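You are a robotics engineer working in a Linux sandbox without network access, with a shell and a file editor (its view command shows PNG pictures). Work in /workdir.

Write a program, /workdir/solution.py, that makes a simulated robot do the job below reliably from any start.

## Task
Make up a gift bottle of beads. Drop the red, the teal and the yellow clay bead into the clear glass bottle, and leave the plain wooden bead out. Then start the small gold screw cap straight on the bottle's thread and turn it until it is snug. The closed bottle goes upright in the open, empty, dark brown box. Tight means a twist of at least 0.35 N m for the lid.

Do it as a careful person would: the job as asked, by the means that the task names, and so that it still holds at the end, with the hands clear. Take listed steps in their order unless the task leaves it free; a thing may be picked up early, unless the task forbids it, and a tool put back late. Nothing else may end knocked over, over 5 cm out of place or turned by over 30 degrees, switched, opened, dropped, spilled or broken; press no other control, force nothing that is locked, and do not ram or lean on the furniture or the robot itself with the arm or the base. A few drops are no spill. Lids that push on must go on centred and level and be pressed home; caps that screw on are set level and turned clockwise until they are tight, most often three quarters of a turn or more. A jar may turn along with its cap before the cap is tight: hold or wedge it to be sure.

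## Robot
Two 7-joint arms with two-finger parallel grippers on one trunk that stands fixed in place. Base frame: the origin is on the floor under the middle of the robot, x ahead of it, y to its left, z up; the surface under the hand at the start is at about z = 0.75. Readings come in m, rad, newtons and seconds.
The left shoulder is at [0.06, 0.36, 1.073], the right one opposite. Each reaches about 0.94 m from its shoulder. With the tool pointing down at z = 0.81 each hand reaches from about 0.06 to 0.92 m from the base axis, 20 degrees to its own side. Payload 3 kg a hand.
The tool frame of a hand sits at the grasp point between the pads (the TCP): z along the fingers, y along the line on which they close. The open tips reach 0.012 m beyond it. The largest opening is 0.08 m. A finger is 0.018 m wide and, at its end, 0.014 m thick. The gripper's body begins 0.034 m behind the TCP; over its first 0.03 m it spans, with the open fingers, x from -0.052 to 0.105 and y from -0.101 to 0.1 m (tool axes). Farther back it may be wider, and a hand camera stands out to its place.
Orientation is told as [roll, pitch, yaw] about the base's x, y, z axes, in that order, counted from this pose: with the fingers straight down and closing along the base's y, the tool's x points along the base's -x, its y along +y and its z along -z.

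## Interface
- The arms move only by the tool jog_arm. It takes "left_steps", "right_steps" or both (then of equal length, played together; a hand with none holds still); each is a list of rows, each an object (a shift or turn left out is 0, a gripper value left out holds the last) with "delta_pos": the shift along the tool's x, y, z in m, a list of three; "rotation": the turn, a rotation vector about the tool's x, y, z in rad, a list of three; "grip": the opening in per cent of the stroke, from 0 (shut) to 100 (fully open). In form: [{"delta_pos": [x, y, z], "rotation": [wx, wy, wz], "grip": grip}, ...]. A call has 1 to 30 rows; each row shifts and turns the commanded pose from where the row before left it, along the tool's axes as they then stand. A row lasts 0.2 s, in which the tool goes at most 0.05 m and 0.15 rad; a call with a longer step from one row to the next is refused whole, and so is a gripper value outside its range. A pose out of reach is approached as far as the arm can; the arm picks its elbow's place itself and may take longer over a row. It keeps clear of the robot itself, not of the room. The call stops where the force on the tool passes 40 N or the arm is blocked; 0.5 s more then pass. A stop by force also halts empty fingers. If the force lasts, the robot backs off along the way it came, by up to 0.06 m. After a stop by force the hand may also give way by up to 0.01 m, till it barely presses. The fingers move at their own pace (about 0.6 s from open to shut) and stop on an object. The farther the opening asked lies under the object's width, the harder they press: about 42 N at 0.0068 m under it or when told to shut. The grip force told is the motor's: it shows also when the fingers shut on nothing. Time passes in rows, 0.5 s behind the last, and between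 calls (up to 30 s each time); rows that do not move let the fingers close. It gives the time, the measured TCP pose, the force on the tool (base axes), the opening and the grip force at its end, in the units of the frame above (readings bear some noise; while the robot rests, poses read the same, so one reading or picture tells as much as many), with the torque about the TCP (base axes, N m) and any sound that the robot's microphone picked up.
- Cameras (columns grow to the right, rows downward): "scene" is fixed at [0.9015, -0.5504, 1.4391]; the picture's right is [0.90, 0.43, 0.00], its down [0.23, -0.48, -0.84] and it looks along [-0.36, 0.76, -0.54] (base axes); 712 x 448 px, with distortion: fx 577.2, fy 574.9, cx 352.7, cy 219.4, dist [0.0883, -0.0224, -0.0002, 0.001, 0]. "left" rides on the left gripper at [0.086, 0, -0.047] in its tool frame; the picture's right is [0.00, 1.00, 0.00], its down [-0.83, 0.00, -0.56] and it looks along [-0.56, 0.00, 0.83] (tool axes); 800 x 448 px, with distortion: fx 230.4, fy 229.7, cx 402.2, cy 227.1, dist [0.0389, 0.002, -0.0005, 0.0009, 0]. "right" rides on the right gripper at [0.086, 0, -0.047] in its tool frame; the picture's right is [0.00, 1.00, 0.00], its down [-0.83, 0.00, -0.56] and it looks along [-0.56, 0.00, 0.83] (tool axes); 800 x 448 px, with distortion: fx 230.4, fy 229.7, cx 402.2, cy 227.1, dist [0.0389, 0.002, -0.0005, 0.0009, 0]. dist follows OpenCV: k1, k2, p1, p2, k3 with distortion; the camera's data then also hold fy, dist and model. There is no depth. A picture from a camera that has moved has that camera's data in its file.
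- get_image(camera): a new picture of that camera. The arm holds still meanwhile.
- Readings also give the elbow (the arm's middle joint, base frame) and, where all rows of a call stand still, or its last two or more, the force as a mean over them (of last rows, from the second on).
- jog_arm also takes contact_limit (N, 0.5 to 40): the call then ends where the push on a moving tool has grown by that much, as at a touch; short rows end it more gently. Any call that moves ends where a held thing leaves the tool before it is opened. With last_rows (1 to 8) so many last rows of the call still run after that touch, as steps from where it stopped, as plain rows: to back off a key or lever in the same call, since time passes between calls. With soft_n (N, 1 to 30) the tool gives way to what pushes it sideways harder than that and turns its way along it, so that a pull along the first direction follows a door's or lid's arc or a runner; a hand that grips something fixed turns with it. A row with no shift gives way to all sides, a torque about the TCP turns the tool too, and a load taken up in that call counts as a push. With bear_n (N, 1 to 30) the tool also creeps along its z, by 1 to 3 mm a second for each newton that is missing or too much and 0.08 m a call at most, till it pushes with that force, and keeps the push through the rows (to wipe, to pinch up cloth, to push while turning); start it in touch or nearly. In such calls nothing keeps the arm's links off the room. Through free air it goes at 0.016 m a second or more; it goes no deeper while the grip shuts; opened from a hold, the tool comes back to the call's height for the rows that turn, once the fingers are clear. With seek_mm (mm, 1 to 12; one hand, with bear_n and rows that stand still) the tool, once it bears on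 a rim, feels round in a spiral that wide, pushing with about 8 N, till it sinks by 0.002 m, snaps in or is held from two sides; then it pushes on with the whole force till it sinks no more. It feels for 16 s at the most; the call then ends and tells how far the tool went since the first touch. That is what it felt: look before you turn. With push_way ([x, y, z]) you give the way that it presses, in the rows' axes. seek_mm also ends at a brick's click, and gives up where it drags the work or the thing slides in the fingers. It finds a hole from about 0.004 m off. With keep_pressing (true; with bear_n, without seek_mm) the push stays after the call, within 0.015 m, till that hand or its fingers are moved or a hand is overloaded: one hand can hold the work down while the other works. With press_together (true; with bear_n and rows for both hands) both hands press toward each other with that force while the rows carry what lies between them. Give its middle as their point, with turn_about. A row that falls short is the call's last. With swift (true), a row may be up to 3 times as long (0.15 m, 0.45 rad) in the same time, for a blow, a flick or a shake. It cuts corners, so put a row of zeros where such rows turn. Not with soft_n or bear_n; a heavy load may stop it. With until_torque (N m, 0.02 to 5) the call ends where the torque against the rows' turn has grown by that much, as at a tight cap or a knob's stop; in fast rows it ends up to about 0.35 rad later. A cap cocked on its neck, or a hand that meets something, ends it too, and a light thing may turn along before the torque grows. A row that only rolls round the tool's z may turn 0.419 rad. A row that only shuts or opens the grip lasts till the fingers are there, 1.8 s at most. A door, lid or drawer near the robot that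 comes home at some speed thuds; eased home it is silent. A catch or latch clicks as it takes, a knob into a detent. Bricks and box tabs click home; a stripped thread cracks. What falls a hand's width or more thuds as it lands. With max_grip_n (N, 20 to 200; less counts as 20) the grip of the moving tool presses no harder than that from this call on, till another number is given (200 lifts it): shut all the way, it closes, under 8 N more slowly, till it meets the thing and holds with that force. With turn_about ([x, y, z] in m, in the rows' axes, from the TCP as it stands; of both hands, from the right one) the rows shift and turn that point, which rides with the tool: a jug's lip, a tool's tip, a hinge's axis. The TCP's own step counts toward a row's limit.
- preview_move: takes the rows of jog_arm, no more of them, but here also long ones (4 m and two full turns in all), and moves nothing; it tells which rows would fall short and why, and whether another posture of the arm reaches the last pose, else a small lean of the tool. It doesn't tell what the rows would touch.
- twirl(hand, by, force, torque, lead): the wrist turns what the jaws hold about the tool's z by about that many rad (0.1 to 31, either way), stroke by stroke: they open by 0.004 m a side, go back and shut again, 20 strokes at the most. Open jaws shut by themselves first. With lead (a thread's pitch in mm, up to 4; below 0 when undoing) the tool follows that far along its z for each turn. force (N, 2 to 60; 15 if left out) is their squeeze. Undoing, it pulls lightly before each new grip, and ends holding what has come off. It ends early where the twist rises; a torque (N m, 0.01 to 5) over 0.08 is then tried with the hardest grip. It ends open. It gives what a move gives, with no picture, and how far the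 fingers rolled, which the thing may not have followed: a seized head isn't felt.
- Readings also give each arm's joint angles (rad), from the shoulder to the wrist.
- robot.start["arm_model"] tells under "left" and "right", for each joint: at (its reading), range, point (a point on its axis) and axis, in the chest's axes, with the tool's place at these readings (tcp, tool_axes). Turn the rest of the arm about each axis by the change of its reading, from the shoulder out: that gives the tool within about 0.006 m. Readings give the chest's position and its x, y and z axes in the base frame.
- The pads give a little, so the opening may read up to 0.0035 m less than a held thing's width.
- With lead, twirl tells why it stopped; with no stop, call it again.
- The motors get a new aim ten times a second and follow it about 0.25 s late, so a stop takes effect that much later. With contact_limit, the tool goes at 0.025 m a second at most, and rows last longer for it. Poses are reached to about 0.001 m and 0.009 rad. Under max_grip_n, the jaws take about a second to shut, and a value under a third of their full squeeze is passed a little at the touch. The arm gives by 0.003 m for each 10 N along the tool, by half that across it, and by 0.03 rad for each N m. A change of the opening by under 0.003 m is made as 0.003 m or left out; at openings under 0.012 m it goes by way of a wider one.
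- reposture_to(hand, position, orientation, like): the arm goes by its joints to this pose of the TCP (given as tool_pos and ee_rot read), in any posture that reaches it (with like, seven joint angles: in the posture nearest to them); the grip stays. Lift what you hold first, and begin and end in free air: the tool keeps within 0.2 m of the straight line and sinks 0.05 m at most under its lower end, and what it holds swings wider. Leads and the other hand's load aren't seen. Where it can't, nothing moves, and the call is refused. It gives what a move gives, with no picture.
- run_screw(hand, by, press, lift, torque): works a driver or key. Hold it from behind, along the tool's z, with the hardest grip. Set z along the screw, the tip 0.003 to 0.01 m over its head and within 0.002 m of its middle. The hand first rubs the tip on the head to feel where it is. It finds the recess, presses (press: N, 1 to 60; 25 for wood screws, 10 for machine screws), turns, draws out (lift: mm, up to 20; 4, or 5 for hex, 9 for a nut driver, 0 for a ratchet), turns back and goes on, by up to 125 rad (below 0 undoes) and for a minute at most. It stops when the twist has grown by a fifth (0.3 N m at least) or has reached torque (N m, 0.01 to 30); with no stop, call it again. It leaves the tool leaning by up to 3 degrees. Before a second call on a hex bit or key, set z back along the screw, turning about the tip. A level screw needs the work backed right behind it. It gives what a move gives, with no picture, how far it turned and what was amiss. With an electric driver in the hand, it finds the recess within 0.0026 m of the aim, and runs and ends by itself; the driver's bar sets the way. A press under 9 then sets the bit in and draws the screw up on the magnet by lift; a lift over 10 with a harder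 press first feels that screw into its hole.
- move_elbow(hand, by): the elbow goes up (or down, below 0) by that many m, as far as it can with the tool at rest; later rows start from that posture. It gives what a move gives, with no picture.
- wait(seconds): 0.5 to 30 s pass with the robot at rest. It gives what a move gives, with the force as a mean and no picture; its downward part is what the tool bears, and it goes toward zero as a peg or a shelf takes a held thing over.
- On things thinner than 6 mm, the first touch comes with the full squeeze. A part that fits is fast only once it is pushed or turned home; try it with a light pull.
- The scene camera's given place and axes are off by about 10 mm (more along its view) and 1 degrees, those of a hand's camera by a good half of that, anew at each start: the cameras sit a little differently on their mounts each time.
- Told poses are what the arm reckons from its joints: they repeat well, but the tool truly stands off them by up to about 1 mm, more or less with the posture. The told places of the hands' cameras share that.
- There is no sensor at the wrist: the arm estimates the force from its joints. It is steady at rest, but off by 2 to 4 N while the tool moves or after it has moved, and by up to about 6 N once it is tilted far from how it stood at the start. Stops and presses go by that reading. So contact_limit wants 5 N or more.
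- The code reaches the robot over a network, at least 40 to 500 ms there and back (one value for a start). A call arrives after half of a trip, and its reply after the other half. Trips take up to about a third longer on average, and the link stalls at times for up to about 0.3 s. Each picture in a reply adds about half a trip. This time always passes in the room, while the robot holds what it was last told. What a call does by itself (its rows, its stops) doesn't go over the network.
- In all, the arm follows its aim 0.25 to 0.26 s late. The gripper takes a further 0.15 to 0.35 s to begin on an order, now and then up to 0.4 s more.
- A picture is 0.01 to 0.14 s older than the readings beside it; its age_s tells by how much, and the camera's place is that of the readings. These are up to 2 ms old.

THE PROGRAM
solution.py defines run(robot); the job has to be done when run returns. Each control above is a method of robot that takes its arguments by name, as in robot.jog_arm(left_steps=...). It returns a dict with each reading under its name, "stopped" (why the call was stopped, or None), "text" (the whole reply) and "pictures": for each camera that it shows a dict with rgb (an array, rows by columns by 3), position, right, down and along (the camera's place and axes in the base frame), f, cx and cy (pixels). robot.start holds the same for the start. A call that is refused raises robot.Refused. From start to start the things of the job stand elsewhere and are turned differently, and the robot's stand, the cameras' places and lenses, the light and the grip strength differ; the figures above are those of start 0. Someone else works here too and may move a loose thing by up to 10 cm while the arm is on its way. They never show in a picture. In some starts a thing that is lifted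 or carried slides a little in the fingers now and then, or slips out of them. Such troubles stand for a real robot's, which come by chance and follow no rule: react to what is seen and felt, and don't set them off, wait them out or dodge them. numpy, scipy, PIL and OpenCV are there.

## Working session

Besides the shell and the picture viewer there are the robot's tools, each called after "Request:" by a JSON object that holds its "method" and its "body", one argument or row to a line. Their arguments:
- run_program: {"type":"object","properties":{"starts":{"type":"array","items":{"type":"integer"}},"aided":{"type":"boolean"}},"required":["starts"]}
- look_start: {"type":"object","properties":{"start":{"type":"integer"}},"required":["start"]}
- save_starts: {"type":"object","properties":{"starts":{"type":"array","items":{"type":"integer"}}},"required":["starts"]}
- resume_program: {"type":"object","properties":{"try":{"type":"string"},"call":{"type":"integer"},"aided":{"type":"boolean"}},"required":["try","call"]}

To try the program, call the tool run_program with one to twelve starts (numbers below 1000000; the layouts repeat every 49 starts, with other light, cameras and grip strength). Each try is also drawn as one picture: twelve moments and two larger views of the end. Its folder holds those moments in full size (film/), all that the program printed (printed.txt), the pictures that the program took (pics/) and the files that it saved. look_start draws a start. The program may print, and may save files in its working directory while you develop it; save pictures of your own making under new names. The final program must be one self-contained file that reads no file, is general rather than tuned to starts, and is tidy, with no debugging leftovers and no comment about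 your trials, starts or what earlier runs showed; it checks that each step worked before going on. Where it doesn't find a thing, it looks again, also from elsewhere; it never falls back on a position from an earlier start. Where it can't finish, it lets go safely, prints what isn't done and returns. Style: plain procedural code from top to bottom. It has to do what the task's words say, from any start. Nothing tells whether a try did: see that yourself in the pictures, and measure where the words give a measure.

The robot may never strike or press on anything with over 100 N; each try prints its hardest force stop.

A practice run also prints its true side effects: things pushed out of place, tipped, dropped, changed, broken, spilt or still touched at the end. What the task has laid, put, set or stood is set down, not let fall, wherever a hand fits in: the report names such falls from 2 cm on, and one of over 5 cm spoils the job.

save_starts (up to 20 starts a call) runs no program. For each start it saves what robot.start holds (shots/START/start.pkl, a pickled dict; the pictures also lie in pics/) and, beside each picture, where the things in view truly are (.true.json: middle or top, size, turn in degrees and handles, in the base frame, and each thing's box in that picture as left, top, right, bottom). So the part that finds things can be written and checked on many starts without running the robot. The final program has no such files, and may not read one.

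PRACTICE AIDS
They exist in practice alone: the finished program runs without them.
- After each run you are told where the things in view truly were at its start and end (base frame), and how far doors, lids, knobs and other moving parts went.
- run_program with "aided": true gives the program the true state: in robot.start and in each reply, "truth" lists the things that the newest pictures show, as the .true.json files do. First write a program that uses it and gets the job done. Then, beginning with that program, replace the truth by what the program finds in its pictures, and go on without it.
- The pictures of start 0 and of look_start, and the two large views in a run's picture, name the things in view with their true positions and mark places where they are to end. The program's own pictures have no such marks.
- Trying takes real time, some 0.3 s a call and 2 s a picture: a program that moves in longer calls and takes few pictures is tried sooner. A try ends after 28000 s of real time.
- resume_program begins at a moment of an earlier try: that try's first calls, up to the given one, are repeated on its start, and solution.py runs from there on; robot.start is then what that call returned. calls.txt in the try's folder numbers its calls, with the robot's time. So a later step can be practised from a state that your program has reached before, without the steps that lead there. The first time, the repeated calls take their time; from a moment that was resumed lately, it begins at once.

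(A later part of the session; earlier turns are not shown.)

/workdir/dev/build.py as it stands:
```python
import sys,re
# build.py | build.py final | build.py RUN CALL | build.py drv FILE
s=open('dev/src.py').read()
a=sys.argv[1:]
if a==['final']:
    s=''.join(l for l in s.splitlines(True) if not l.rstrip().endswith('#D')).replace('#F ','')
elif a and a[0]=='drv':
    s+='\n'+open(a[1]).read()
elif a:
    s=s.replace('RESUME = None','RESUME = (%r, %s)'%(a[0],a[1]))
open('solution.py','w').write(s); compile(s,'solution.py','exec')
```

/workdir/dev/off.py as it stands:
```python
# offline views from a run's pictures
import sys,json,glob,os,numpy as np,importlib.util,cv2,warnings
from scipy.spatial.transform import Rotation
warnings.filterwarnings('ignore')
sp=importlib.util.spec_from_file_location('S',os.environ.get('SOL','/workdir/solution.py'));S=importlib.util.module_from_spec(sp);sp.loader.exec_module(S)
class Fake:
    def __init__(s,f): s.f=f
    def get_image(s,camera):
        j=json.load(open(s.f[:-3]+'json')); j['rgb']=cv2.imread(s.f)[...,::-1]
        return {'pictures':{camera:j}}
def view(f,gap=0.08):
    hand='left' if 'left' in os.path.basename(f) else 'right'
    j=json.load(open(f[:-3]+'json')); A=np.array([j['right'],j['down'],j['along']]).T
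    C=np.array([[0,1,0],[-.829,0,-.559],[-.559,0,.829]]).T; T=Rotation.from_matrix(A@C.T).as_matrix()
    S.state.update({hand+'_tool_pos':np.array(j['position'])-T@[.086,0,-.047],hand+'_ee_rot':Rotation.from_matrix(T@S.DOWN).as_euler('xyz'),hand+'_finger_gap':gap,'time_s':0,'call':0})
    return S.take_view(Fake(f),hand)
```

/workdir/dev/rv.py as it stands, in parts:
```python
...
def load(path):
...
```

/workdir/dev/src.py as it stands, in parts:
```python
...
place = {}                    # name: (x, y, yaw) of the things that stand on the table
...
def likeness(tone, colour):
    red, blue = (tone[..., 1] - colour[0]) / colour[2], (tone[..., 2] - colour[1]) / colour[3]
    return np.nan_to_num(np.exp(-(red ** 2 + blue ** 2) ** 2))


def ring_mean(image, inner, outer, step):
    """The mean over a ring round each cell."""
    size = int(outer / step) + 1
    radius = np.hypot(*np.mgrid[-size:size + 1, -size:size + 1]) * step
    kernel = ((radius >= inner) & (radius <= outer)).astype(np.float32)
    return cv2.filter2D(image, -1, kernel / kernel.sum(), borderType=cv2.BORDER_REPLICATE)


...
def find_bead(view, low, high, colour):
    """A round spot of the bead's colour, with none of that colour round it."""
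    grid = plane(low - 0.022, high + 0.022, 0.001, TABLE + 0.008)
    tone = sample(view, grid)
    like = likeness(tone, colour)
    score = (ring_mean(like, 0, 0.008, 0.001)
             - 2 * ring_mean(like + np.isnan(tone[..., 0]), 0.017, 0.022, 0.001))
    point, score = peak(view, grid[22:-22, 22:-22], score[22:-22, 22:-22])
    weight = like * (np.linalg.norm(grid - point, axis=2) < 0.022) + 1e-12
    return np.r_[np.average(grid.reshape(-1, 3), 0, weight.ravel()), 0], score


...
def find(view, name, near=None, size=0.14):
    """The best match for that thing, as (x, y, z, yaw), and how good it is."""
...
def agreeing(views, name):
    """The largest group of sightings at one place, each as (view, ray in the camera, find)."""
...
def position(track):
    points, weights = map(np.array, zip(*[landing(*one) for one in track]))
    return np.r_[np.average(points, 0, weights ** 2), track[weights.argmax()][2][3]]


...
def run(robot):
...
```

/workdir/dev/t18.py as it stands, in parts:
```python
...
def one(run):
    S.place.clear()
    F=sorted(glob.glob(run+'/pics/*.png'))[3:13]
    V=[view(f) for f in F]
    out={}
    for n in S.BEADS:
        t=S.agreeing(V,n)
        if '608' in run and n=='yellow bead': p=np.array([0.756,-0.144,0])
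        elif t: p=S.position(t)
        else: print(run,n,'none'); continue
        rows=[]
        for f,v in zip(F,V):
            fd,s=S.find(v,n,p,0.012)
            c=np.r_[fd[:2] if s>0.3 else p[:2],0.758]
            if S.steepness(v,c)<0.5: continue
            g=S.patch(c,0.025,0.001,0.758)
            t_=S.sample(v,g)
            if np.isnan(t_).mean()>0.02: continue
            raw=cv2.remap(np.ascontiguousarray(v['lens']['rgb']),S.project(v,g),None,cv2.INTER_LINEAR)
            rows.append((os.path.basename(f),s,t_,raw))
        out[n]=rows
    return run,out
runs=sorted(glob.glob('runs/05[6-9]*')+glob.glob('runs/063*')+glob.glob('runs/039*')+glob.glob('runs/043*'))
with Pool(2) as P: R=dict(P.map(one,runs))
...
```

```bash
cd /workdir && python - <<'E'
s=open('dev/src.py').read()
old="""    like = likeness(tone, colour)
    score = (ring_mean(like, 0, 0.008, 0.001)
"""
new="""    like = likeness(tone, colour)
    glare = (tone[..., 0] > 0.15) & (tone[..., 1] < -0.15)        # sunlight bleaches one side
    like = np.maximum(like, glare * np.minimum(ring_mean(like, 0, 0.012, 0.001) / 0.1, 1))
    score = (ring_mean(like, 0, 0.008, 0.001)
"""
assert old in s
open('dev/src.py','w').write(s.replace(old,new))
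E
python dev/build.py
cat > dev/t21.py <<'E'
# bead sightings over whole surveys: agreeing count, and strongest sighting elsewhere
import sys; sys.path.insert(0,'dev')
from off import *
from multiprocessing import Pool
from collections import Counter
cv2.setNumThreads(1)
def one(run):
    S.place.clear()
    F=sorted(glob.glob(run+'/pics/*.png'))[3:13]
    V=[view(f) for f in F]
    out=[]
    for n in S.BEADS:
        t=S.agreeing(V,n); p=S.position(t)
        al=[S.find(v,n) for v in V]
        wrong=[(round(s,2),f[:2].round(2).tolist()) for f,s in al if np.linalg.norm(f[:2]-p[:2])>0.03]
        out.append((len(t),max(wrong,default=(0,0)),run[5:],p[:2].round(3)))
    return out
runs=sorted(glob.glob('runs/05[6-9]*')+glob.glob('runs/063*'))
with Pool(2) as P: R=P.map(one,runs)
for k,n in enumerate(S.BEADS):
    print(n,sorted(Counter(r[k][0] for r in R).items()))
    print(sorted([r[k] for r in R],key=lambda x:-x[1][0])[:4])
print([r[2] for r in R if '608' in r[2][2]])
E
time python dev/t21.py
```

```text
red bead [(5, 2), (6, 10), (7, 4), (8, 13), (9, 30), (10, 1)]
[(5, (0.39, [0.87, -0.08]), '058_start372', array([ 0.524, -0.164])), (6, (0.39, [0.88, -0.08]), '063_start623', array([0.581, 0.204])), (6, (0.37, [0.88, -0.02]), '059_start442', array([0.556, 0.1  ])), (8, (0.35, [0.87, -0.03]), '057_start311', array([ 0.579, -0.148]))]
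teal bead [(4, 5), (5, 11), (6, 5), (7, 12), (8, 13), (9, 14)]
[(5, (0.63, [0.88, 0.44]), '056_start259', array([ 0.583, -0.457])), (5, (0.6, [0.83, 0.49]), '058_start382', array([ 0.584, -0.294])), (5, (0.52, [0.87, 0.44]), '057_start318', array([ 0.62 , -0.353])), (7, (0.52, [0.82, 0.5]), '059_start444', array([ 0.568, -0.161]))]
yellow bead [(2, 1), (4, 5), (5, 15), (6, 10), (7, 10), (8, 6), (9, 10), (10, 3)]
[(5, (0.28, [0.88, 0.52]), '058_start375', array([ 0.618, -0.396])), (5, (0.28, [0.82, 0.51]), '058_start380', array([ 0.653, -0.36 ])), (5, (0.25, [0.83, 0.5]), '063_start576', array([ 0.658, -0.373])), (5, (0.23, [0.84, 0.58]), '056_start256', array([ 0.605, -0.387]))]
[(6, (0.0, [0.9, 0.12]), '063_start608', array([ 0.758, -0.145]))]
real	4m3.487s
user	6m34.887s
sys	0m57.642s
```

Request:
{"method": "save_starts", "body": {
  "starts": [900,901,902,903,904,905,906,907,908,909,910,911,912,913,914,915,916,917,918,919]
}}

```text
shots/900: start.pkl, pics/000_scene.true.json, pics/000_right.true.json, pics/000_left.true.json
shots/901: start.pkl, pics/000_scene.true.json, pics/000_right.true.json, pics/000_left.true.json
shots/902: start.pkl, pics/000_scene.true.json, pics/000_right.true.json, pics/000_left.true.json
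shots/903: start.pkl, pics/000_scene.true.json, pics/000_right.true.json, pics/000_left.true.json
shots/904: start.pkl, pics/000_scene.true.json, pics/000_right.true.json, pics/000_left.true.json
shots/905: start.pkl, pics/000_scene.true.json, pics/000_right.true.json, pics/000_left.true.json
shots/906: start.pkl, pics/000_scene.true.json, pics/000_right.true.json, pics/000_left.true.json
shots/907: start.pkl, pics/000_scene.true.json, pics/000_right.true.json, pics/000_left.true.json
shots/908: start.pkl, pics/000_scene.true.json, pics/000_right.true.json, pics/000_left.true.json
shots/909: start.pkl, pics/000_scene.true.json, pics/000_right.true.json, pics/000_left.true.json
shots/910: start.pkl, pics/000_scene.true.json, pics/000_right.true.json, pics/000_left.true.json
shots/911: start.pkl, pics/000_scene.true.json, pics/000_right.true.json, pics/000_left.true.json
shots/912: start.pkl, pics/000_scene.true.json, pics/000_right.true.json, pics/000_left.true.json
shots/913: start.pkl, pics/000_scene.true.json, pics/000_right.true.json, pics/000_left.true.json
shots/914: start.pkl, pics/000_scene.true.json, pics/000_right.true.json, pics/000_left.true.json
shots/915: start.pkl, pics/000_scene.true.json, pics/000_right.true.json, pics/000_left.true.json
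shots/916: start.pkl, pics/000_scene.true.json, pics/000_right.true.json, pics/000_left.true.json
shots/917: start.pkl, pics/000_scene.true.json, pics/000_right.true.json, pics/000_left.true.json
shots/918: start.pkl, pics/000_scene.true.json, pics/000_right.true.json, pics/000_left.true.json
shots/919: start.pkl, pics/000_scene.true.json, pics/000_right.true.json, pics/000_left.true.json
```

Request:
{"method": "save_starts", "body": {
  "starts": [920,921,922,923,924,925,926,927,928,929,930,931,932,933,934,935,936,937,938,939]
}}

```text
shots/920: start.pkl, pics/000_scene.true.json, pics/000_right.true.json, pics/000_left.true.json
shots/921: start.pkl, pics/000_scene.true.json, pics/000_right.true.json, pics/000_left.true.json
shots/922: start.pkl, pics/000_scene.true.json, pics/000_right.true.json, pics/000_left.true.json
shots/923: start.pkl, pics/000_scene.true.json, pics/000_right.true.json, pics/000_left.true.json
shots/924: start.pkl, pics/000_scene.true.json, pics/000_right.true.json, pics/000_left.true.json
shots/925: start.pkl, pics/000_scene.true.json, pics/000_right.true.json, pics/000_left.true.json
shots/926: start.pkl, pics/000_scene.true.json, pics/000_right.true.json, pics/000_left.true.json
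shots/927: start.pkl, pics/000_scene.true.json, pics/000_right.true.json, pics/000_left.true.json
shots/928: start.pkl, pics/000_scene.true.json, pics/000_right.true.json, pics/000_left.true.json
shots/929: start.pkl, pics/000_scene.true.json, pics/000_right.true.json, pics/000_left.true.json
shots/930: start.pkl, pics/000_scene.true.json, pics/000_right.true.json, pics/000_left.true.json
shots/931: start.pkl, pics/000_scene.true.json, pics/000_right.true.json, pics/000_left.true.json
shots/932: start.pkl, pics/000_scene.true.json, pics/000_right.true.json, pics/000_left.true.json
shots/933: start.pkl, pics/000_scene.true.json, pics/000_right.true.json, pics/000_left.true.json
shots/934: start.pkl, pics/000_scene.true.json, pics/000_right.true.json, pics/000_left.true.json
shots/935: start.pkl, pics/000_scene.true.json, pics/000_right.true.json, pics/000_left.true.json
shots/936: start.pkl, pics/000_scene.true.json, pics/000_right.true.json, pics/000_left.true.json
shots/937: start.pkl, pics/000_scene.true.json, pics/000_right.true.json, pics/000_left.true.json
shots/938: start.pkl, pics/000_scene.true.json, pics/000_right.true.json, pics/000_left.true.json
shots/939: start.pkl, pics/000_scene.true.json, pics/000_right.true.json, pics/000_left.true.json
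```

Request:
{"method": "save_starts", "body": {
  "starts": [940,941,942,943,944,945,946,947,948,949,950,951,952,953,954,955,956,957,958,959]
}}

```text
shots/940: start.pkl, pics/000_scene.true.json, pics/000_right.true.json, pics/000_left.true.json
shots/941: start.pkl, pics/000_scene.true.json, pics/000_right.true.json, pics/000_left.true.json
shots/942: start.pkl, pics/000_scene.true.json, pics/000_right.true.json, pics/000_left.true.json
shots/943: start.pkl, pics/000_scene.true.json, pics/000_right.true.json, pics/000_left.true.json
shots/944: start.pkl, pics/000_scene.true.json, pics/000_right.true.json, pics/000_left.true.json
shots/945: start.pkl, pics/000_scene.true.json, pics/000_right.true.json, pics/000_left.true.json
shots/946: start.pkl, pics/000_scene.true.json, pics/000_right.true.json, pics/000_left.true.json
shots/947: start.pkl, pics/000_scene.true.json, pics/000_right.true.json, pics/000_left.true.json
shots/948: start.pkl, pics/000_scene.true.json, pics/000_right.true.json, pics/000_left.true.json
shots/949: start.pkl, pics/000_scene.true.json, pics/000_right.true.json, pics/000_left.true.json
shots/950: start.pkl, pics/000_scene.true.json, pics/000_right.true.json, pics/000_left.true.json
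shots/951: start.pkl, pics/000_scene.true.json, pics/000_right.true.json, pics/000_left.true.json
shots/952: start.pkl, pics/000_scene.true.json, pics/000_right.true.json, pics/000_left.true.json
shots/953: start.pkl, pics/000_scene.true.json, pics/000_right.true.json, pics/000_left.true.json
shots/954: start.pkl, pics/000_scene.true.json, pics/000_right.true.json, pics/000_left.true.json
shots/955: start.pkl, pics/000_scene.true.json, pics/000_right.true.json, pics/000_left.true.json
shots/956: start.pkl, pics/000_scene.true.json, pics/000_right.true.json, pics/000_left.true.json
shots/957: start.pkl, pics/000_scene.true.json, pics/000_right.true.json, pics/000_left.true.json
shots/958: start.pkl, pics/000_scene.true.json, pics/000_right.true.json, pics/000_left.true.json
shots/959: start.pkl, pics/000_scene.true.json, pics/000_right.true.json, pics/000_left.true.json
```

Request:
{"method": "save_starts", "body": {
  "starts": [960,961,962,963,964,965,966,967,968,969,970,971,972,973,974,975,976,977,978,979]
}}

```text
shots/960: start.pkl, pics/000_scene.true.json, pics/000_right.true.json, pics/000_left.true.json
shots/961: start.pkl, pics/000_scene.true.json, pics/000_right.true.json, pics/000_left.true.json
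shots/962: start.pkl, pics/000_scene.true.json, pics/000_right.true.json, pics/000_left.true.json
shots/963: start.pkl, pics/000_scene.true.json, pics/000_right.true.json, pics/000_left.true.json
shots/964: start.pkl, pics/000_scene.true.json, pics/000_right.true.json, pics/000_left.true.json
shots/965: start.pkl, pics/000_scene.true.json, pics/000_right.true.json, pics/000_left.true.json
shots/966: start.pkl, pics/000_scene.true.json, pics/000_right.true.json, pics/000_left.true.json
shots/967: start.pkl, pics/000_scene.true.json, pics/000_right.true.json, pics/000_left.true.json
shots/968: start.pkl, pics/000_scene.true.json, pics/000_right.true.json, pics/000_left.true.json
shots/969: start.pkl, pics/000_scene.true.json, pics/000_right.true.json, pics/000_left.true.json
shots/970: start.pkl, pics/000_scene.true.json, pics/000_right.true.json, pics/000_left.true.json
shots/971: start.pkl, pics/000_scene.true.json, pics/000_right.true.json, pics/000_left.true.json
shots/972: start.pkl, pics/000_scene.true.json, pics/000_right.true.json, pics/000_left.true.json
shots/973: start.pkl, pics/000_scene.true.json, pics/000_right.true.json, pics/000_left.true.json
shots/974: start.pkl, pics/000_scene.true.json, pics/000_right.true.json, pics/000_left.true.json
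shots/975: start.pkl, pics/000_scene.true.json, pics/000_right.true.json, pics/000_left.true.json
shots/976: start.pkl, pics/000_scene.true.json, pics/000_right.true.json, pics/000_left.true.json
shots/977: start.pkl, pics/000_scene.true.json, pics/000_right.true.json, pics/000_left.true.json
shots/978: start.pkl, pics/000_scene.true.json, pics/000_right.true.json, pics/000_left.true.json
shots/979: start.pkl, pics/000_scene.true.json, pics/000_right.true.json, pics/000_left.true.json
```

```bash
cd /workdir && ls shots/900 shots/900/pics; cat shots/900/pics/000_right.true.json | head -c 1500
```

```text
shots/900:
pics
start.pkl

shots/900/pics:
000_left.json
000_left.png
000_left.true.json
000_right.json
000_right.png
000_right.true.json
000_scene.json
000_scene.png
000_scene.true.json
{"time_s": 0.0, "things": [{"name": "clay bead", "centre": [0.592, 0.189, 0.758], "size": [0.021, 0.02, 0.016], "yaw": -97.0, "tilt": 0, "foot_top_z": [0.75, 0.766], "box": [700, 186, 722, 199]}, {"name": "gift bottle", "centre": [0.757, -0.227, 0.814], "size": [0.066, 0.066, 0.128], "yaw": -127.0, "tilt": 0, "foot_top_z": [0.75, 0.878], "box": [436, 249, 475, 315]}, {"name": "clay bead", "centre": [0.734, -0.312, 0.758], "size": [0.021, 0.02, 0.016], "yaw": 122.0, "tilt": 0, "foot_top_z": [0.75, 0.766], "box": [408, 250, 418, 259]}, {"name": "clay bead", "centre": [0.623, -0.378, 0.758], "size": [0.021, 0.02, 0.016], "yaw": 68.0, "tilt": 0, "foot_top_z": [0.75, 0.766], "box": [374, 204, 385, 215]}, {"name": "kraft gift box inside", "top": [0.688, 0.398, 0.752], "size": [0.094, 0.07], "yaw": 51.0}, {"name": "wood bead", "centre": [0.64, -0.33, 0.758], "size": [0.018, 0.017, 0.016], "yaw": 0.0, "tilt": 0, "foot_top_z": [0.75, 0.766], "box": [400, 213, 409, 222]}]}
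```

```bash
cd /workdir && cat > dev/t22.py <<'E'
# start pictures: worst scores of things, to rank starts by hard light
import sys; sys.path.insert(0,'dev')
from off import *
from multiprocessing import Pool
cv2.setNumThreads(1)
def one(d):
    V=[view(d+'/pics/000_%s.png'%h) for h in('left','right')]
    T=sum([json.load(open(d+'/pics/000_%s.true.json'%h))['things'] for h in('left','right','scene')],[])
    P={}
    for t in T:
        if 'centre' in t: P.setdefault(t['name'],[]).append(np.array(t['centre']))
    out={}
    for n,key in [(b,'clay bead') for b in S.BEADS]+[('bottle','gift bottle'),('cap','lid'),('box','kraft gift box')]:
        pts={tuple(p) for p in P.get(key,[])}
        out[n]=max([S.find(v,n,np.array(p),0.02)[1] for v in V for p in pts] or [np.nan])
    return d[6:],out
with Pool(2) as P: R=P.map(one,sorted(glob.glob('shots/9[0-9][0-9]')))
for n in R[0][1]:
    r=sorted((round(o[n],2),d) for d,o in R if o[n]==o[n])
    print(n,'median',r[len(r)//2][0],r[:8])
im=np.vstack([np.hstack([cv2.putText(cv2.resize(cv2.imread('shots/%d/pics/000_scene.png'%(900+8*i+j)),(200,126),interpolation=cv2.INTER_AREA),str(900+8*i+j),(2,14),0,0.5,(255,0,0),2) for j in range(8)]) for i in range(10)])
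cv2.imwrite('dev/v435.png',im)
E
time python dev/t22.py
```

```text
red bead median 0.98 [(0.64, '906'), (0.87, '907'), (0.9, '937'), (0.91, '936'), (0.92, '950'), (0.93, '930'), (0.93, '979'), (0.94, '901')]
teal bead median 0.99 [(0.86, '977'), (0.92, '954'), (0.93, '905'), (0.93, '907'), (0.94, '906'), (0.95, '964'), (0.96, '945'), (0.96, '972')]
yellow bead median 1.0 [(0.95, '939'), (0.96, '909'), (0.97, '948'), (0.98, '911'), (0.98, '913'), (0.98, '923'), (0.98, '962'), (0.99, '901')]
bottle median 0.61 [(0.32, '931'), (0.32, '965'), (0.37, '922'), (0.42, '975'), (0.44, '938'), (0.44, '955'), (0.45, '944'), (0.45, '954')]
cap median 0.77 [(np.float64(0.56), '902'), (np.float64(0.66), '963'), (np.float64(0.69), '949'), (np.float64(0.7), '918'), (np.float64(0.7), '927'), (np.float64(0.7), '934'), (np.float64(0.71), '943'), (np.float64(0.71), '955')]
box median 0.58 [(0.36, '911'), (0.44, '943'), (0.48, '907'), (0.49, '945'), (0.5, '936'), (0.51, '909'), (0.51, '917'), (0.51, '952')]
real	0m17.511s
user	0m32.054s
sys	0m0.551s
```

View /workdir/dev/v435.png

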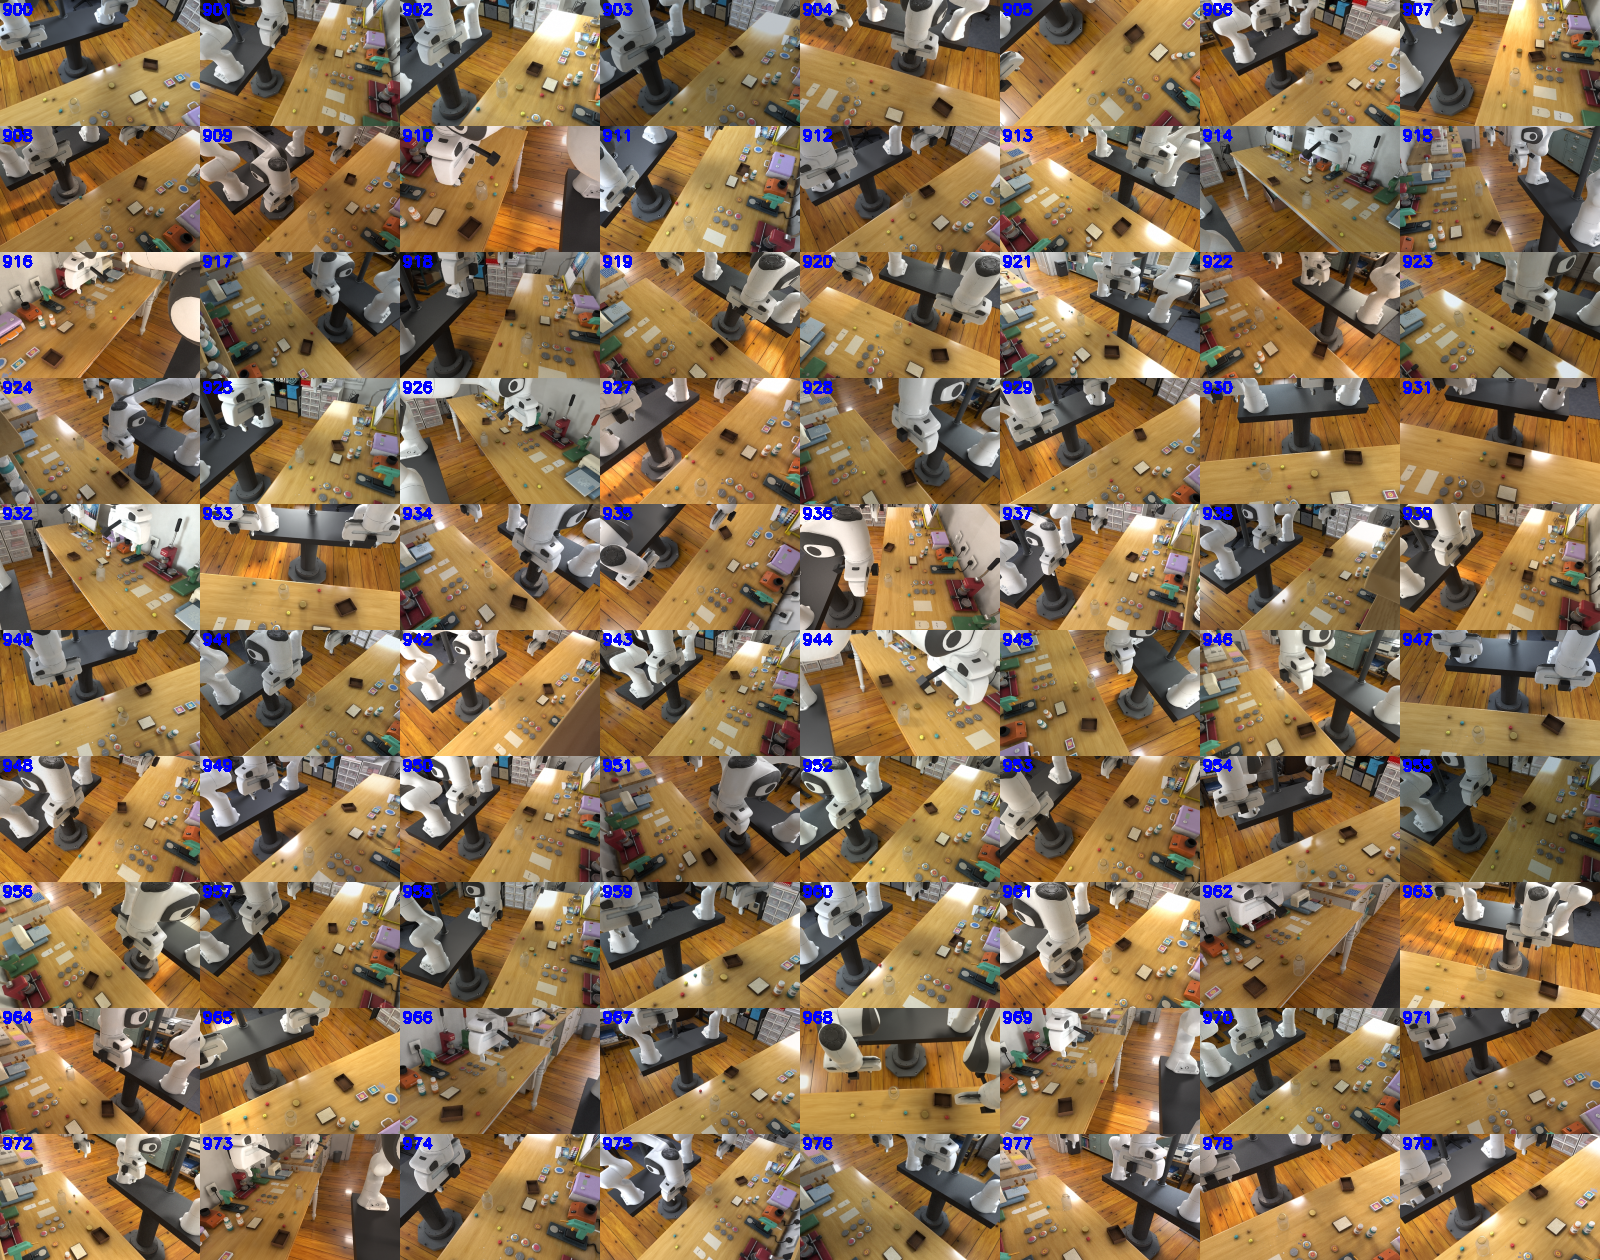

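Request:
{"method": "run_program", "body": {
  "starts": [608,906,907,902,911,939,965],
  "aided": true
}}

```text
start 608: the program ran to its end; ended at 371 s after 246 calls; force stops 0; side effects: none; picture: runs/068_start608/film.png
truly, at the start (base frame, m): clay bead middle [0.8, 0.016, 0.758], turned 105.0 degrees; gift bottle middle [0.601, -0.085, 0.814], turned 124.0 degrees; clay bead middle [0.544, -0.236, 0.758], turned 54.0 degrees; clay bead middle [0.756, -0.144, 0.758], turned -137.0 degrees; kraft gift box inside top [0.691, 0.187, 0.752], turned -91.0 degrees; kraft gift box middle [0.691, 0.187, 0.765], turned -91.0 degrees; lid middle [0.67, 0.0, 0.758], turned 0.0 degrees; wood bead middle [0.59, -0.38, 0.758], turned 0.0 degrees; wooden plaque middle [0.815, 0.115, 0.756], turned -90.0 degrees
truly, at the end (base frame, m): clay bead middle [0.689, 0.173, 0.764], turned 45.0 degrees; gift bottle middle [0.691, 0.191, 0.816], turned 124.0 degrees; clay bead middle [0.707, 0.182, 0.766], turned -170.0 degrees; clay bead middle [0.683, 0.193, 0.764], turned 112.0 degrees; kraft gift box inside top [0.691, 0.187, 0.752], turned -91.0 degrees; wood bead middle [0.59, -0.38, 0.758], turned 0.0 degrees; lid middle [0.691, 0.191, 0.875], turned -68.0 degrees
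truly, parts that move: paint shaker power switch turns from -7 (shut) to 7 (open) degrees: -7 at the start, -7 to -7 on the way, -7 at the end; glue gun base power switch turns from -7 (shut) to 7 (open) degrees: -7 at the start, -7 to -7 on the way, -7 at the end; glue gun trigger slides from 0 (shut) to 14 (open) mm: -0 at the start, -0 to -0 on the way, -0 at the end; resin lamp start button slides from 0 (shut) to 2 (open) mm: -0 at the start, -0 to -0 on the way, -0 at the end
done

start 906: the program ran to its end; ended at 396 s after 223 calls; force stops 0; side effects: none; picture: runs/068_start906/film.png
truly, at the start (base frame, m): clay bead middle [0.698, -0.062, 0.758], turned -27.0 degrees; gift bottle middle [0.628, -0.122, 0.814], turned 179.0 degrees; clay bead middle [0.617, -0.346, 0.758], turned 93.0 degrees; clay bead middle [0.646, -0.448, 0.758], turned -173.0 degrees; kraft gift box inside top [0.663, 0.142, 0.752], turned 62.0 degrees
truly, at the end (base frame, m): clay bead middle [0.649, 0.134, 0.766], turned 87.0 degrees; gift bottle middle [0.665, 0.14, 0.816], turned 178.0 degrees; clay bead middle [0.671, 0.157, 0.766], turned -131.0 degrees; clay bead middle [0.682, 0.135, 0.766], turned -40.0 degrees; kraft gift box inside top [0.663, 0.142, 0.752], turned 62.0 degrees; wood bead middle [0.64, -0.38, 0.758], turned 0.0 degrees; lid middle [0.665, 0.14, 0.875], turned 76.0 degrees
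truly, parts that move: roller embosser folder turns from 0 (shut) to 110 (open) degrees: -0 at the start, -0 to -0 on the way, -0 at the end; roller embosser plate slides from 0 (shut) to 250 (open) mm: 0 at the start, 0 to 0 on the way, 0 at the end
done

start 907: the program ran to its end; ended at 379 s after 251 calls; force stops 0; side effects: none; picture: runs/068_start907/film.png
truly, at the start (base frame, m): clay bead middle [0.552, 0.08, 0.758], turned 170.0 degrees; gift bottle middle [0.669, -0.238, 0.814], turned 70.0 degrees; clay bead middle [0.736, -0.293, 0.758], turned 103.0 degrees; clay bead middle [0.638, -0.404, 0.758], turned 62.0 degrees; kraft gift box inside top [0.795, 0.009, 0.752], turned 23.0 degrees; lid middle [0.67, 0.05, 0.758], turned 0.0 degrees; kraft gift box middle [0.795, 0.009, 0.765], turned 23.0 degrees; wooden plaque middle [0.815, 0.165, 0.756], turned -90.0 degrees
truly, at the end (base frame, m): clay bead middle [0.804, -0.006, 0.764], turned -158.0 degrees; gift bottle middle [0.792, 0.005, 0.816], turned 70.0 degrees; clay bead middle [0.79, 0.02, 0.766], turned 17.0 degrees; clay bead middle [0.776, 0.003, 0.764], turned 117.0 degrees; kraft gift box inside top [0.795, 0.009, 0.752], turned 23.0 degrees; wood bead middle [0.59, -0.33, 0.758], turned 0.0 degrees
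truly, parts that move: glue gun trigger slides from 0 (shut) to 14 (open) mm: -0 at the start, -0 to -0 on the way, -0 at the end; roller embosser folder turns from 0 (shut) to 110 (open) degrees: -0 at the start, -0 to -0 on the way, -0 at the end; roller embosser plate slides from 0 (shut) to 250 (open) mm: 0 at the start, 0 to 0 on the way, 0 at the end
done

start 902: the program ran to its end; ended at 375 s after 226 calls; force stops 0; side effects: none; picture: runs/068_start902/film.png
truly, at the start (base frame, m): clay bead middle [0.8, 0.016, 0.758], turned 105.0 degrees; gift bottle middle [0.601, -0.085, 0.814], turned 124.0 degrees; clay bead middle [0.544, -0.236, 0.758], turned 54.0 degrees; clay bead middle [0.756, -0.144, 0.758], turned -137.0 degrees; kraft gift box inside top [0.691, 0.187, 0.752], turned -91.0 degrees; kraft gift box middle [0.691, 0.187, 0.765], turned -91.0 degrees; wood bead middle [0.59, -0.38, 0.758], turned 0.0 degrees; lid middle [0.67, 0.0, 0.758], turned 0.0 degrees; wooden plaque middle [0.815, 0.115, 0.756], turned -90.0 degrees; separated paint bottle middle [0.895, 0.15, 0.8], turned -90.0 degrees
truly, at the end (base frame, m): clay bead middle [0.706, 0.18, 0.764], turned 143.0 degrees; gift bottle middle [0.693, 0.187, 0.816], turned 125.0 degrees; clay bead middle [0.685, 0.176, 0.766], turned 104.0 degrees; clay bead middle [0.696, 0.198, 0.766], turned 91.0 degrees; kraft gift box inside top [0.691, 0.187, 0.752], turned -91.0 degrees; wood bead middle [0.59, -0.38, 0.758], turned 0.0 degrees; lid middle [0.693, 0.187, 0.875], turned -62.0 degrees
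truly, parts that move: paint shaker power switch turns from -7 (shut) to 7 (open) degrees: -7 at the start, -7 to -7 on the way, -7 at the end; glue gun base power switch turns from -7 (shut) to 7 (open) degrees: -7 at the start, -7 to -7 on the way, -7 at the end; glue gun trigger slides from 0 (shut) to 14 (open) mm: -0 at the start, -0 to -0 on the way, -0 at the end; resin lamp start button slides from 0 (shut) to 2 (open) mm: -0 at the start, -0 to -0 on the way, -0 at the end
done

start 911: the program ran to its end; ended at 383 s after 226 calls; force stops 0; side effects: none; picture: runs/068_start911/film.png
truly, at the start (base frame, m): clay bead middle [0.527, -0.166, 0.758], turned -168.0 degrees; gift bottle middle [0.677, -0.27, 0.814], turned -163.0 degrees; clay bead middle [0.601, -0.148, 0.758], turned 11.0 degrees; clay bead middle [0.579, -0.369, 0.758], turned 52.0 degrees; kraft gift box inside top [0.858, 0.298, 0.752], turned -93.0 degrees; wood bead middle [0.59, -0.33, 0.758], turned 0.0 degrees; lid middle [0.67, 0.05, 0.758], turned 0.0 degrees; wooden plaque middle [0.815, 0.165, 0.756], turned -90.0 degrees; separated paint bottle middle [0.895, 0.2, 0.8], turned -90.0 degrees; kraft gift box middle [0.858, 0.298, 0.765], turned -93.0 degrees
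truly, at the end (base frame, m): clay bead middle [0.848, 0.287, 0.766], turned -90.0 degrees; gift bottle middle [0.86, 0.299, 0.816], turned -160.0 degrees; clay bead middle [0.847, 0.311, 0.764], turned -28.0 degrees; clay bead middle [0.876, 0.292, 0.764], turned -12.0 degrees; kraft gift box inside top [0.858, 0.298, 0.752], turned -93.0 degrees; wood bead middle [0.59, -0.33, 0.758], turned 0.0 degrees
truly, parts that move: glue gun trigger slides from 0 (shut) to 14 (open) mm: -0 at the start, -0 to -0 on the way, -0 at the end; roller embosser folder turns from 0 (shut) to 110 (open) degrees: -0 at the start, -0 to -0 on the way, -0 at the end; roller embosser plate slides from 0 (shut) to 250 (open) mm: 0 at the start, 0 to 0 on the way, 0 at the end; resin lamp start button slides from 0 (shut) to 2 (open) mm: -0 at the start, -0 to -0 on the way, -0 at the end; paint shaker power switch turns from -7 (shut) to 7 (open) degrees: -7 at the start, -7 to -7 on the way, -7 at the end; resin lamp tray slides from 0 (shut) to 115 (open) mm: 0 at the start, 0 to 0 on the way, 0 at the end; paint shaker cup slides from 0 (shut) to 3 (open) mm: -0 at the start, -0 to -0 on the way, -0 at the end; resin lamp power switch turns from -7 (shut) to 7 (open) degrees: -7 at the start, -7 to -7 on the way, -7 at the end
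done

start 939: the program ran to its end; ended at 465 s after 250 calls; force stops 0; side effects: none; picture: runs/068_start939/film.png
truly, at the start (base frame, m): clay bead middle [0.633, 0.149, 0.758], turned 132.0 degrees; gift bottle middle [0.574, -0.143, 0.814], turned -133.0 degrees; clay bead middle [0.708, -0.295, 0.758], turned -95.0 degrees; clay bead middle [0.57, -0.217, 0.758], turned -83.0 degrees; kraft gift box inside top [0.8, 0.063, 0.752], turned -84.0 degrees; wood bead middle [0.59, -0.28, 0.758], turned 0.0 degrees; lid middle [0.67, 0.1, 0.758], turned 0.0 degrees
truly, at the end (base frame, m): clay bead middle [0.817, 0.053, 0.764], turned 141.0 degrees; gift bottle middle [0.801, 0.063, 0.816], turned -140.0 degrees; clay bead middle [0.797, 0.056, 0.766], turned -97.0 degrees; clay bead middle [0.814, 0.075, 0.764], turned 151.0 degrees; kraft gift box inside top [0.8, 0.063, 0.752], turned -84.0 degrees; wood bead middle [0.59, -0.28, 0.758], turned 0.0 degrees
truly, parts that move: roller embosser plate slides from 0 (shut) to 250 (open) mm: 0 at the start, 0 to 0 on the way, 0 at the end; roller embosser folder turns from 0 (shut) to 110 (open) degrees: -0 at the start, -0 to -0 on the way, -0 at the end; glue gun base power switch turns from -7 (shut) to 7 (open) degrees: -7 at the start, -7 to -7 on the way, -7 at the end
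done

start 965: the program ran to its end; ended at 463 s after 243 calls; force stops 0; side effects: none; picture: runs/068_start965/film.png
truly, at the start (base frame, m): clay bead middle [0.59, -0.102, 0.758], turned -93.0 degrees; gift bottle middle [0.747, -0.024, 0.814], turned 90.0 degrees; clay bead middle [0.605, -0.24, 0.758], turned 144.0 degrees; clay bead middle [0.65, -0.142, 0.758], turned -108.0 degrees; kraft gift box inside top [0.692, 0.382, 0.752], turned 4.0 degrees; wood bead middle [0.59, -0.33, 0.758], turned 0.0 degrees
truly, at the end (base frame, m): clay bead middle [0.696, 0.365, 0.764], turned -55.0 degrees; gift bottle middle [0.695, 0.383, 0.816], turned 90.0 degrees; clay bead middle [0.711, 0.381, 0.766], turned -42.0 degrees; clay bead middle [0.699, 0.4, 0.766], turned -37.0 degrees; kraft gift box inside top [0.692, 0.382, 0.752], turned 4.0 degrees; lid middle [0.695, 0.383, 0.875], turned -119.0 degrees; wood bead middle [0.59, -0.33, 0.758], turned 0.0 degrees; kraft gift box middle [0.692, 0.382, 0.765], turned 4.0 degrees
truly, parts that move: glue gun trigger slides from 0 (shut) to 14 (open) mm: -0 at the start, -0 to -0 on the way, -0 at the end; glue gun base power switch turns from -7 (shut) to 7 (open) degrees: -7 at the start, -7 to -7 on the way, -7 at the end; resin lamp start button slides from 0 (shut) to 2 (open) mm: -0 at the start, -0 to -0 on the way, -0 at the end
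done
```

```bash
cd /workdir; cat dev/s.sh; awk '$1>=157 && $1<=203' runs/063_start634/calls.txt | cut -c1-170
```

```text
#!/bin/bash
for r in "$@"; do echo "== $r"; grep -E "STOP|SHORT|FAILED|LOST|MISS|found|seek|tighten|stood|handed|d [1-9][0-9]+\.|box down 0\.|box down -|inside .* 0\.[0-6]" $r/notes.txt | sed -E 's/stopped in row ([0-9]+) \((left|right) hand\): (.{22}).*/stop\1:\3/; s/, / /g; s/tighten \[.* ([0-9.]+ [0-9.]+)\]/tighten ..\1/' | cut -c1-130; done
157 280.2 s get_image
158 282.6 s jog_arm
159 285.3 s jog_arm
160 302.7 s jog_arm
161 304.4 s jog_arm
162 307.5 s jog_arm
163 315.1 s jog_arm
164 317.1 s jog_arm
165 318.5 s jog_arm
166 319.5 s jog_arm
167 322.7 s jog_arm
168 324.5 s jog_arm
169 326.7 s jog_arm
170 329.4 s jog_arm
171 330.4 s jog_arm
172 331.5 s jog_arm
173 333.1 s jog_arm
174 334.8 s jog_arm
175 337.0 s jog_arm
176 341.4 s jog_arm
177 342.4 s jog_arm
178 343.4 s jog_arm
179 346.6 s jog_arm
180 347.7 s jog_arm
181 349.3 s jog_arm
182 352.3 s jog_arm
183 353.3 s jog_arm
184 354.4 s jog_arm
185 354.6 s get_image
186 357.9 s jog_arm
187 358.9 s jog_arm
188 359.9 s jog_arm
189 363.2 s jog_arm
190 364.2 s jog_arm
191 365.2 s jog_arm
192 365.6 s get_image
193 368.9 s jog_arm
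194 370.0 s jog_arm
195 371.0 s jog_arm
196 374.0 s jog_arm
197 375.3 s jog_arm
198 375.6 s get_image
199 378.9 s jog_arm
200 379.9 s jog_arm
201 381.0 s jog_arm
202 384.2 s jog_arm
203 384.6 s get_image
```

```bash
cd /workdir && bash dev/s.sh runs/068*; grep -h "inside" runs/068*/notes.txt | awk '{print $4,$6}' | sort | tr '\n' ';'; echo; grep -h "see yellow\|see red\|survey" runs/068_start608/notes.txt runs/068_start906/notes.txt | cut -c1-170; head -c 600 runs/063_start634/calls.txt
```

```text
== runs/068_start608
 136 #94 GRASP FAILED teal bead [0.5427 -0.2353 0.7656 0.253 -0.009] None
 142 #100 see teal bead [0.56 -0.3026 0.0] s 1.00 d 69.6 err [-1.0 0.4]
 277 #183 seek [0.5632 0.1087 0.8836 1.14 -0.004] -9.3 stop3:it sank and bears agai
 322 #209 tighten ..0.6 0.57 shed 0.58 0.8814
== runs/068_start902
 278 #167 seek [0.5628 0.1084 0.8874 1.155 -0.005] -9.7 None [1.5 -0.4 8.3]
 315 #183 tighten ..0.59 0.65 shed 0.49 0.8814
== runs/068_start906
 280 #153 seek [0.6084 -0.1443 0.883 0.84 -0.002] -8.8 None [2.6 -5.5 5.6]
 327 #177 tighten ..0.58 0.81 shed 0.79 0.8814
== runs/068_start907
 256 #167 seek [0.637 -0.1135 0.884 0.911 -0.005] -9.6 stop3:it sank and bears agai
 282 #184 tighten [0.01 0.02 0.02 -0.02 -0.02 -0.11 -0.02 0.02] shed 0.03 0.8819
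 319 #208 tighten ..0.6 0.63 shed 0.59 0.8816
== runs/068_start911
  67 #41 STOP right stop6:the held thing left th
  67 #41 LOST bottle [0.6404 -0.1956 0.9168 0.145 0.003]
  69 #44 see bottle [0.6524 -0.2188 0.0] s 0.52 d 26.1 err [-0.6 -0.8]
 279 #162 tighten ..0.01 0.01 shed 0.02 0.8815
 320 #186 tighten ..0.6 0.61 shed 0.69 0.8821
== runs/068_start939
 304 #156 seek [0.6684 -0.0853 0.882 0.96 -0.004] -9.9 None [3.7 -3.1 7.1]
 370 #191 tighten ..0.2 0.18 shed 0.27 0.881
 399 #212 tighten ..0.72 0.73 shed 0.51 0.8817
== runs/068_start965
 389 #202 tighten ..0.62 0.66 shed 0.60 0.8811
red 0.99;red 1.00;red 1.00;red 1.00;red 1.00;red 1.00;red 1.00;teal 1.00;teal 1.00;teal 1.00;teal 1.00;teal 1.00;teal 1.00;teal 1.00;yellow 1.00;yellow 1.00;yellow 1.00;yellow 1.00;yellow 1.00;yellow 1.00;yellow 1.00;
  38 #38 survey {'bott': 7, 'cap': 7, 'box': 7, 'red ': 9, 'teal': 4, 'yell': 6} [-1.8, -1.3, 4.4, -4.5, -0.3, 12.8, -0.0, -4.8, 0.0, -3.4, -1.8, -7.6] rms 1.36
  91 #65 see red bead [0.8014, 0.0139, 0.0] s 0.90 d 2.1 err [1.4, -2.1]
 171 #121 see yellow bead [0.7549, -0.145, 0.0] s 0.98 d 0.4 err [-1.1, -1.0]
  47 #38 survey {'bott': 7, 'cap': 9, 'box': 8, 'red ': 8, 'teal': 5, 'yell': 5} [3.0, -1.5, -5.5, 1.8, 3.2, 2.8, -0.3, 3.2, -1.4, 0.6, -7.1, -2.2] rms 0.50
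  97 #61 see red bead [0.6973, -0.0615, 0.0] s 0.97 d 0.9 err [-0.7, 0.5]
 162 #99 see yellow bead [0.6449, -0.4471, 0.0] s 0.96 d 0.5 err [-1.1, 0.9]
1 1.5 s jog_arm
2 2.5 s jog_arm
3 4.2 s jog_arm
4 4.5 s get_image
5 6.9 s jog_arm
6 7.8 s jog_arm
7 8.2 s get_image
8 11.7 s jog_arm
9 12.8 s jog_arm
10 13.8 s jog_arm
11 14.2 s get_image
12 16.5 s jog_arm
13 16.8 s get_image
14 18.8 s jog_arm
15 19.8 s jog_arm
16 20.9 s jog_arm
17 21.2 s get_image
18 24.1 s jog_arm
19 25.2 s jog_arm
20 26.8 s jog_arm
21 27.2 s get_image
22 29.5 s jog_arm
23 29.9 s get_image
24 33.6 s jog_arm
25 33.9 s get_image
26 36.3 s jog_arm
27 37.3 s jog_arm
28 37.6 s get_image
29 39.8 s jog_arm
30 40.8 s jog_arm
31 41.2 s get_image
32 57.9 s jog_arm
33 60.2 s jog_arm
34
```

```bash
cd /workdir && python - <<'E'
import cv2,numpy as np,glob
r='runs/063_start634/pics/'
F=['156_left','181_right','188_left','219_right','227_left','233_right','239_left','272_left']
im=[cv2.putText(cv2.imread(r+f+'.png')[20:400,150:650].copy(),f,(5,20),0,0.7,(255,0,0),2) for f in F]
cv2.imwrite('dev/v436.png',np.vstack([np.hstack(im[:4]),np.hstack(im[4:])]))
E
```

```text
(no output)
```

View /workdir/dev/v436.png

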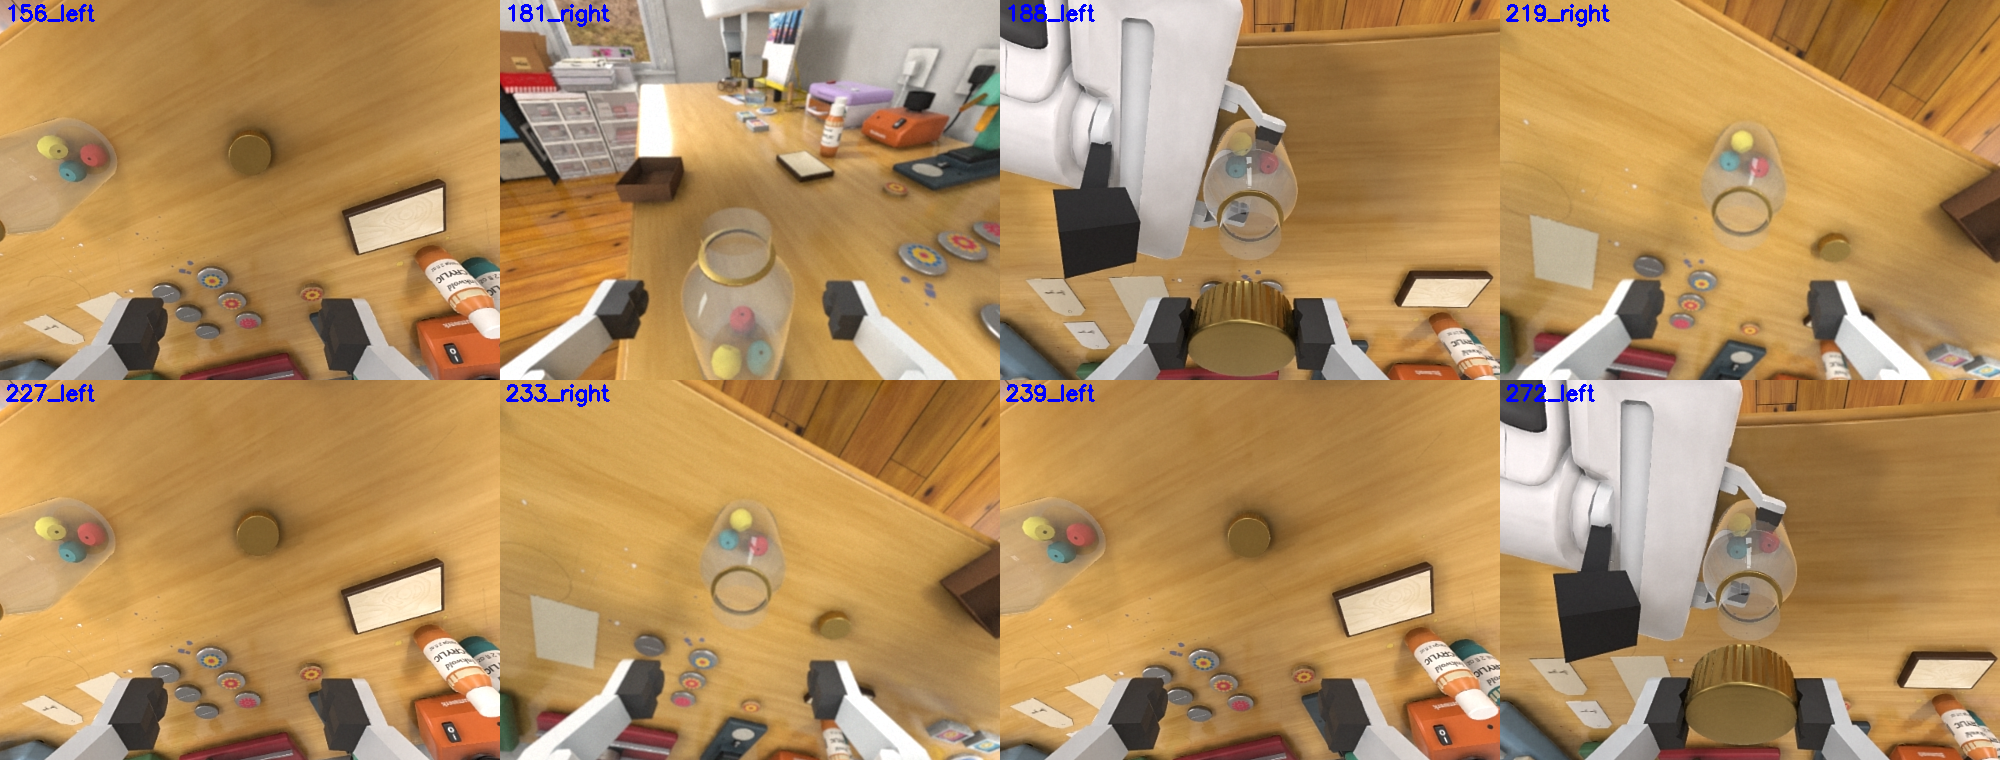

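```bash
cd /workdir && python dev/build.py final && awk 'length>100' solution.py | wc -l; grep -nE "note\(|pickle|truth|#D|#F|imwrite|open\(" solution.py; python -m pyflakes solution.py 2>&1 | head; cp solution.py dev/final_069.py; cp dev/src.py dev/src_069.py; diff dev/final_063.py solution.py; wc -l solution.py
```

```text
0
python3.13: No module named pyflakes
275a276,277
>     glare = (tone[..., 0] > 0.15) & (tone[..., 1] < -0.15)        # sunlight bleaches one side
>     like = np.maximum(like, glare * np.minimum(ring_mean(like, 0, 0.012, 0.001) / 0.1, 1))
1259 solution.py
```

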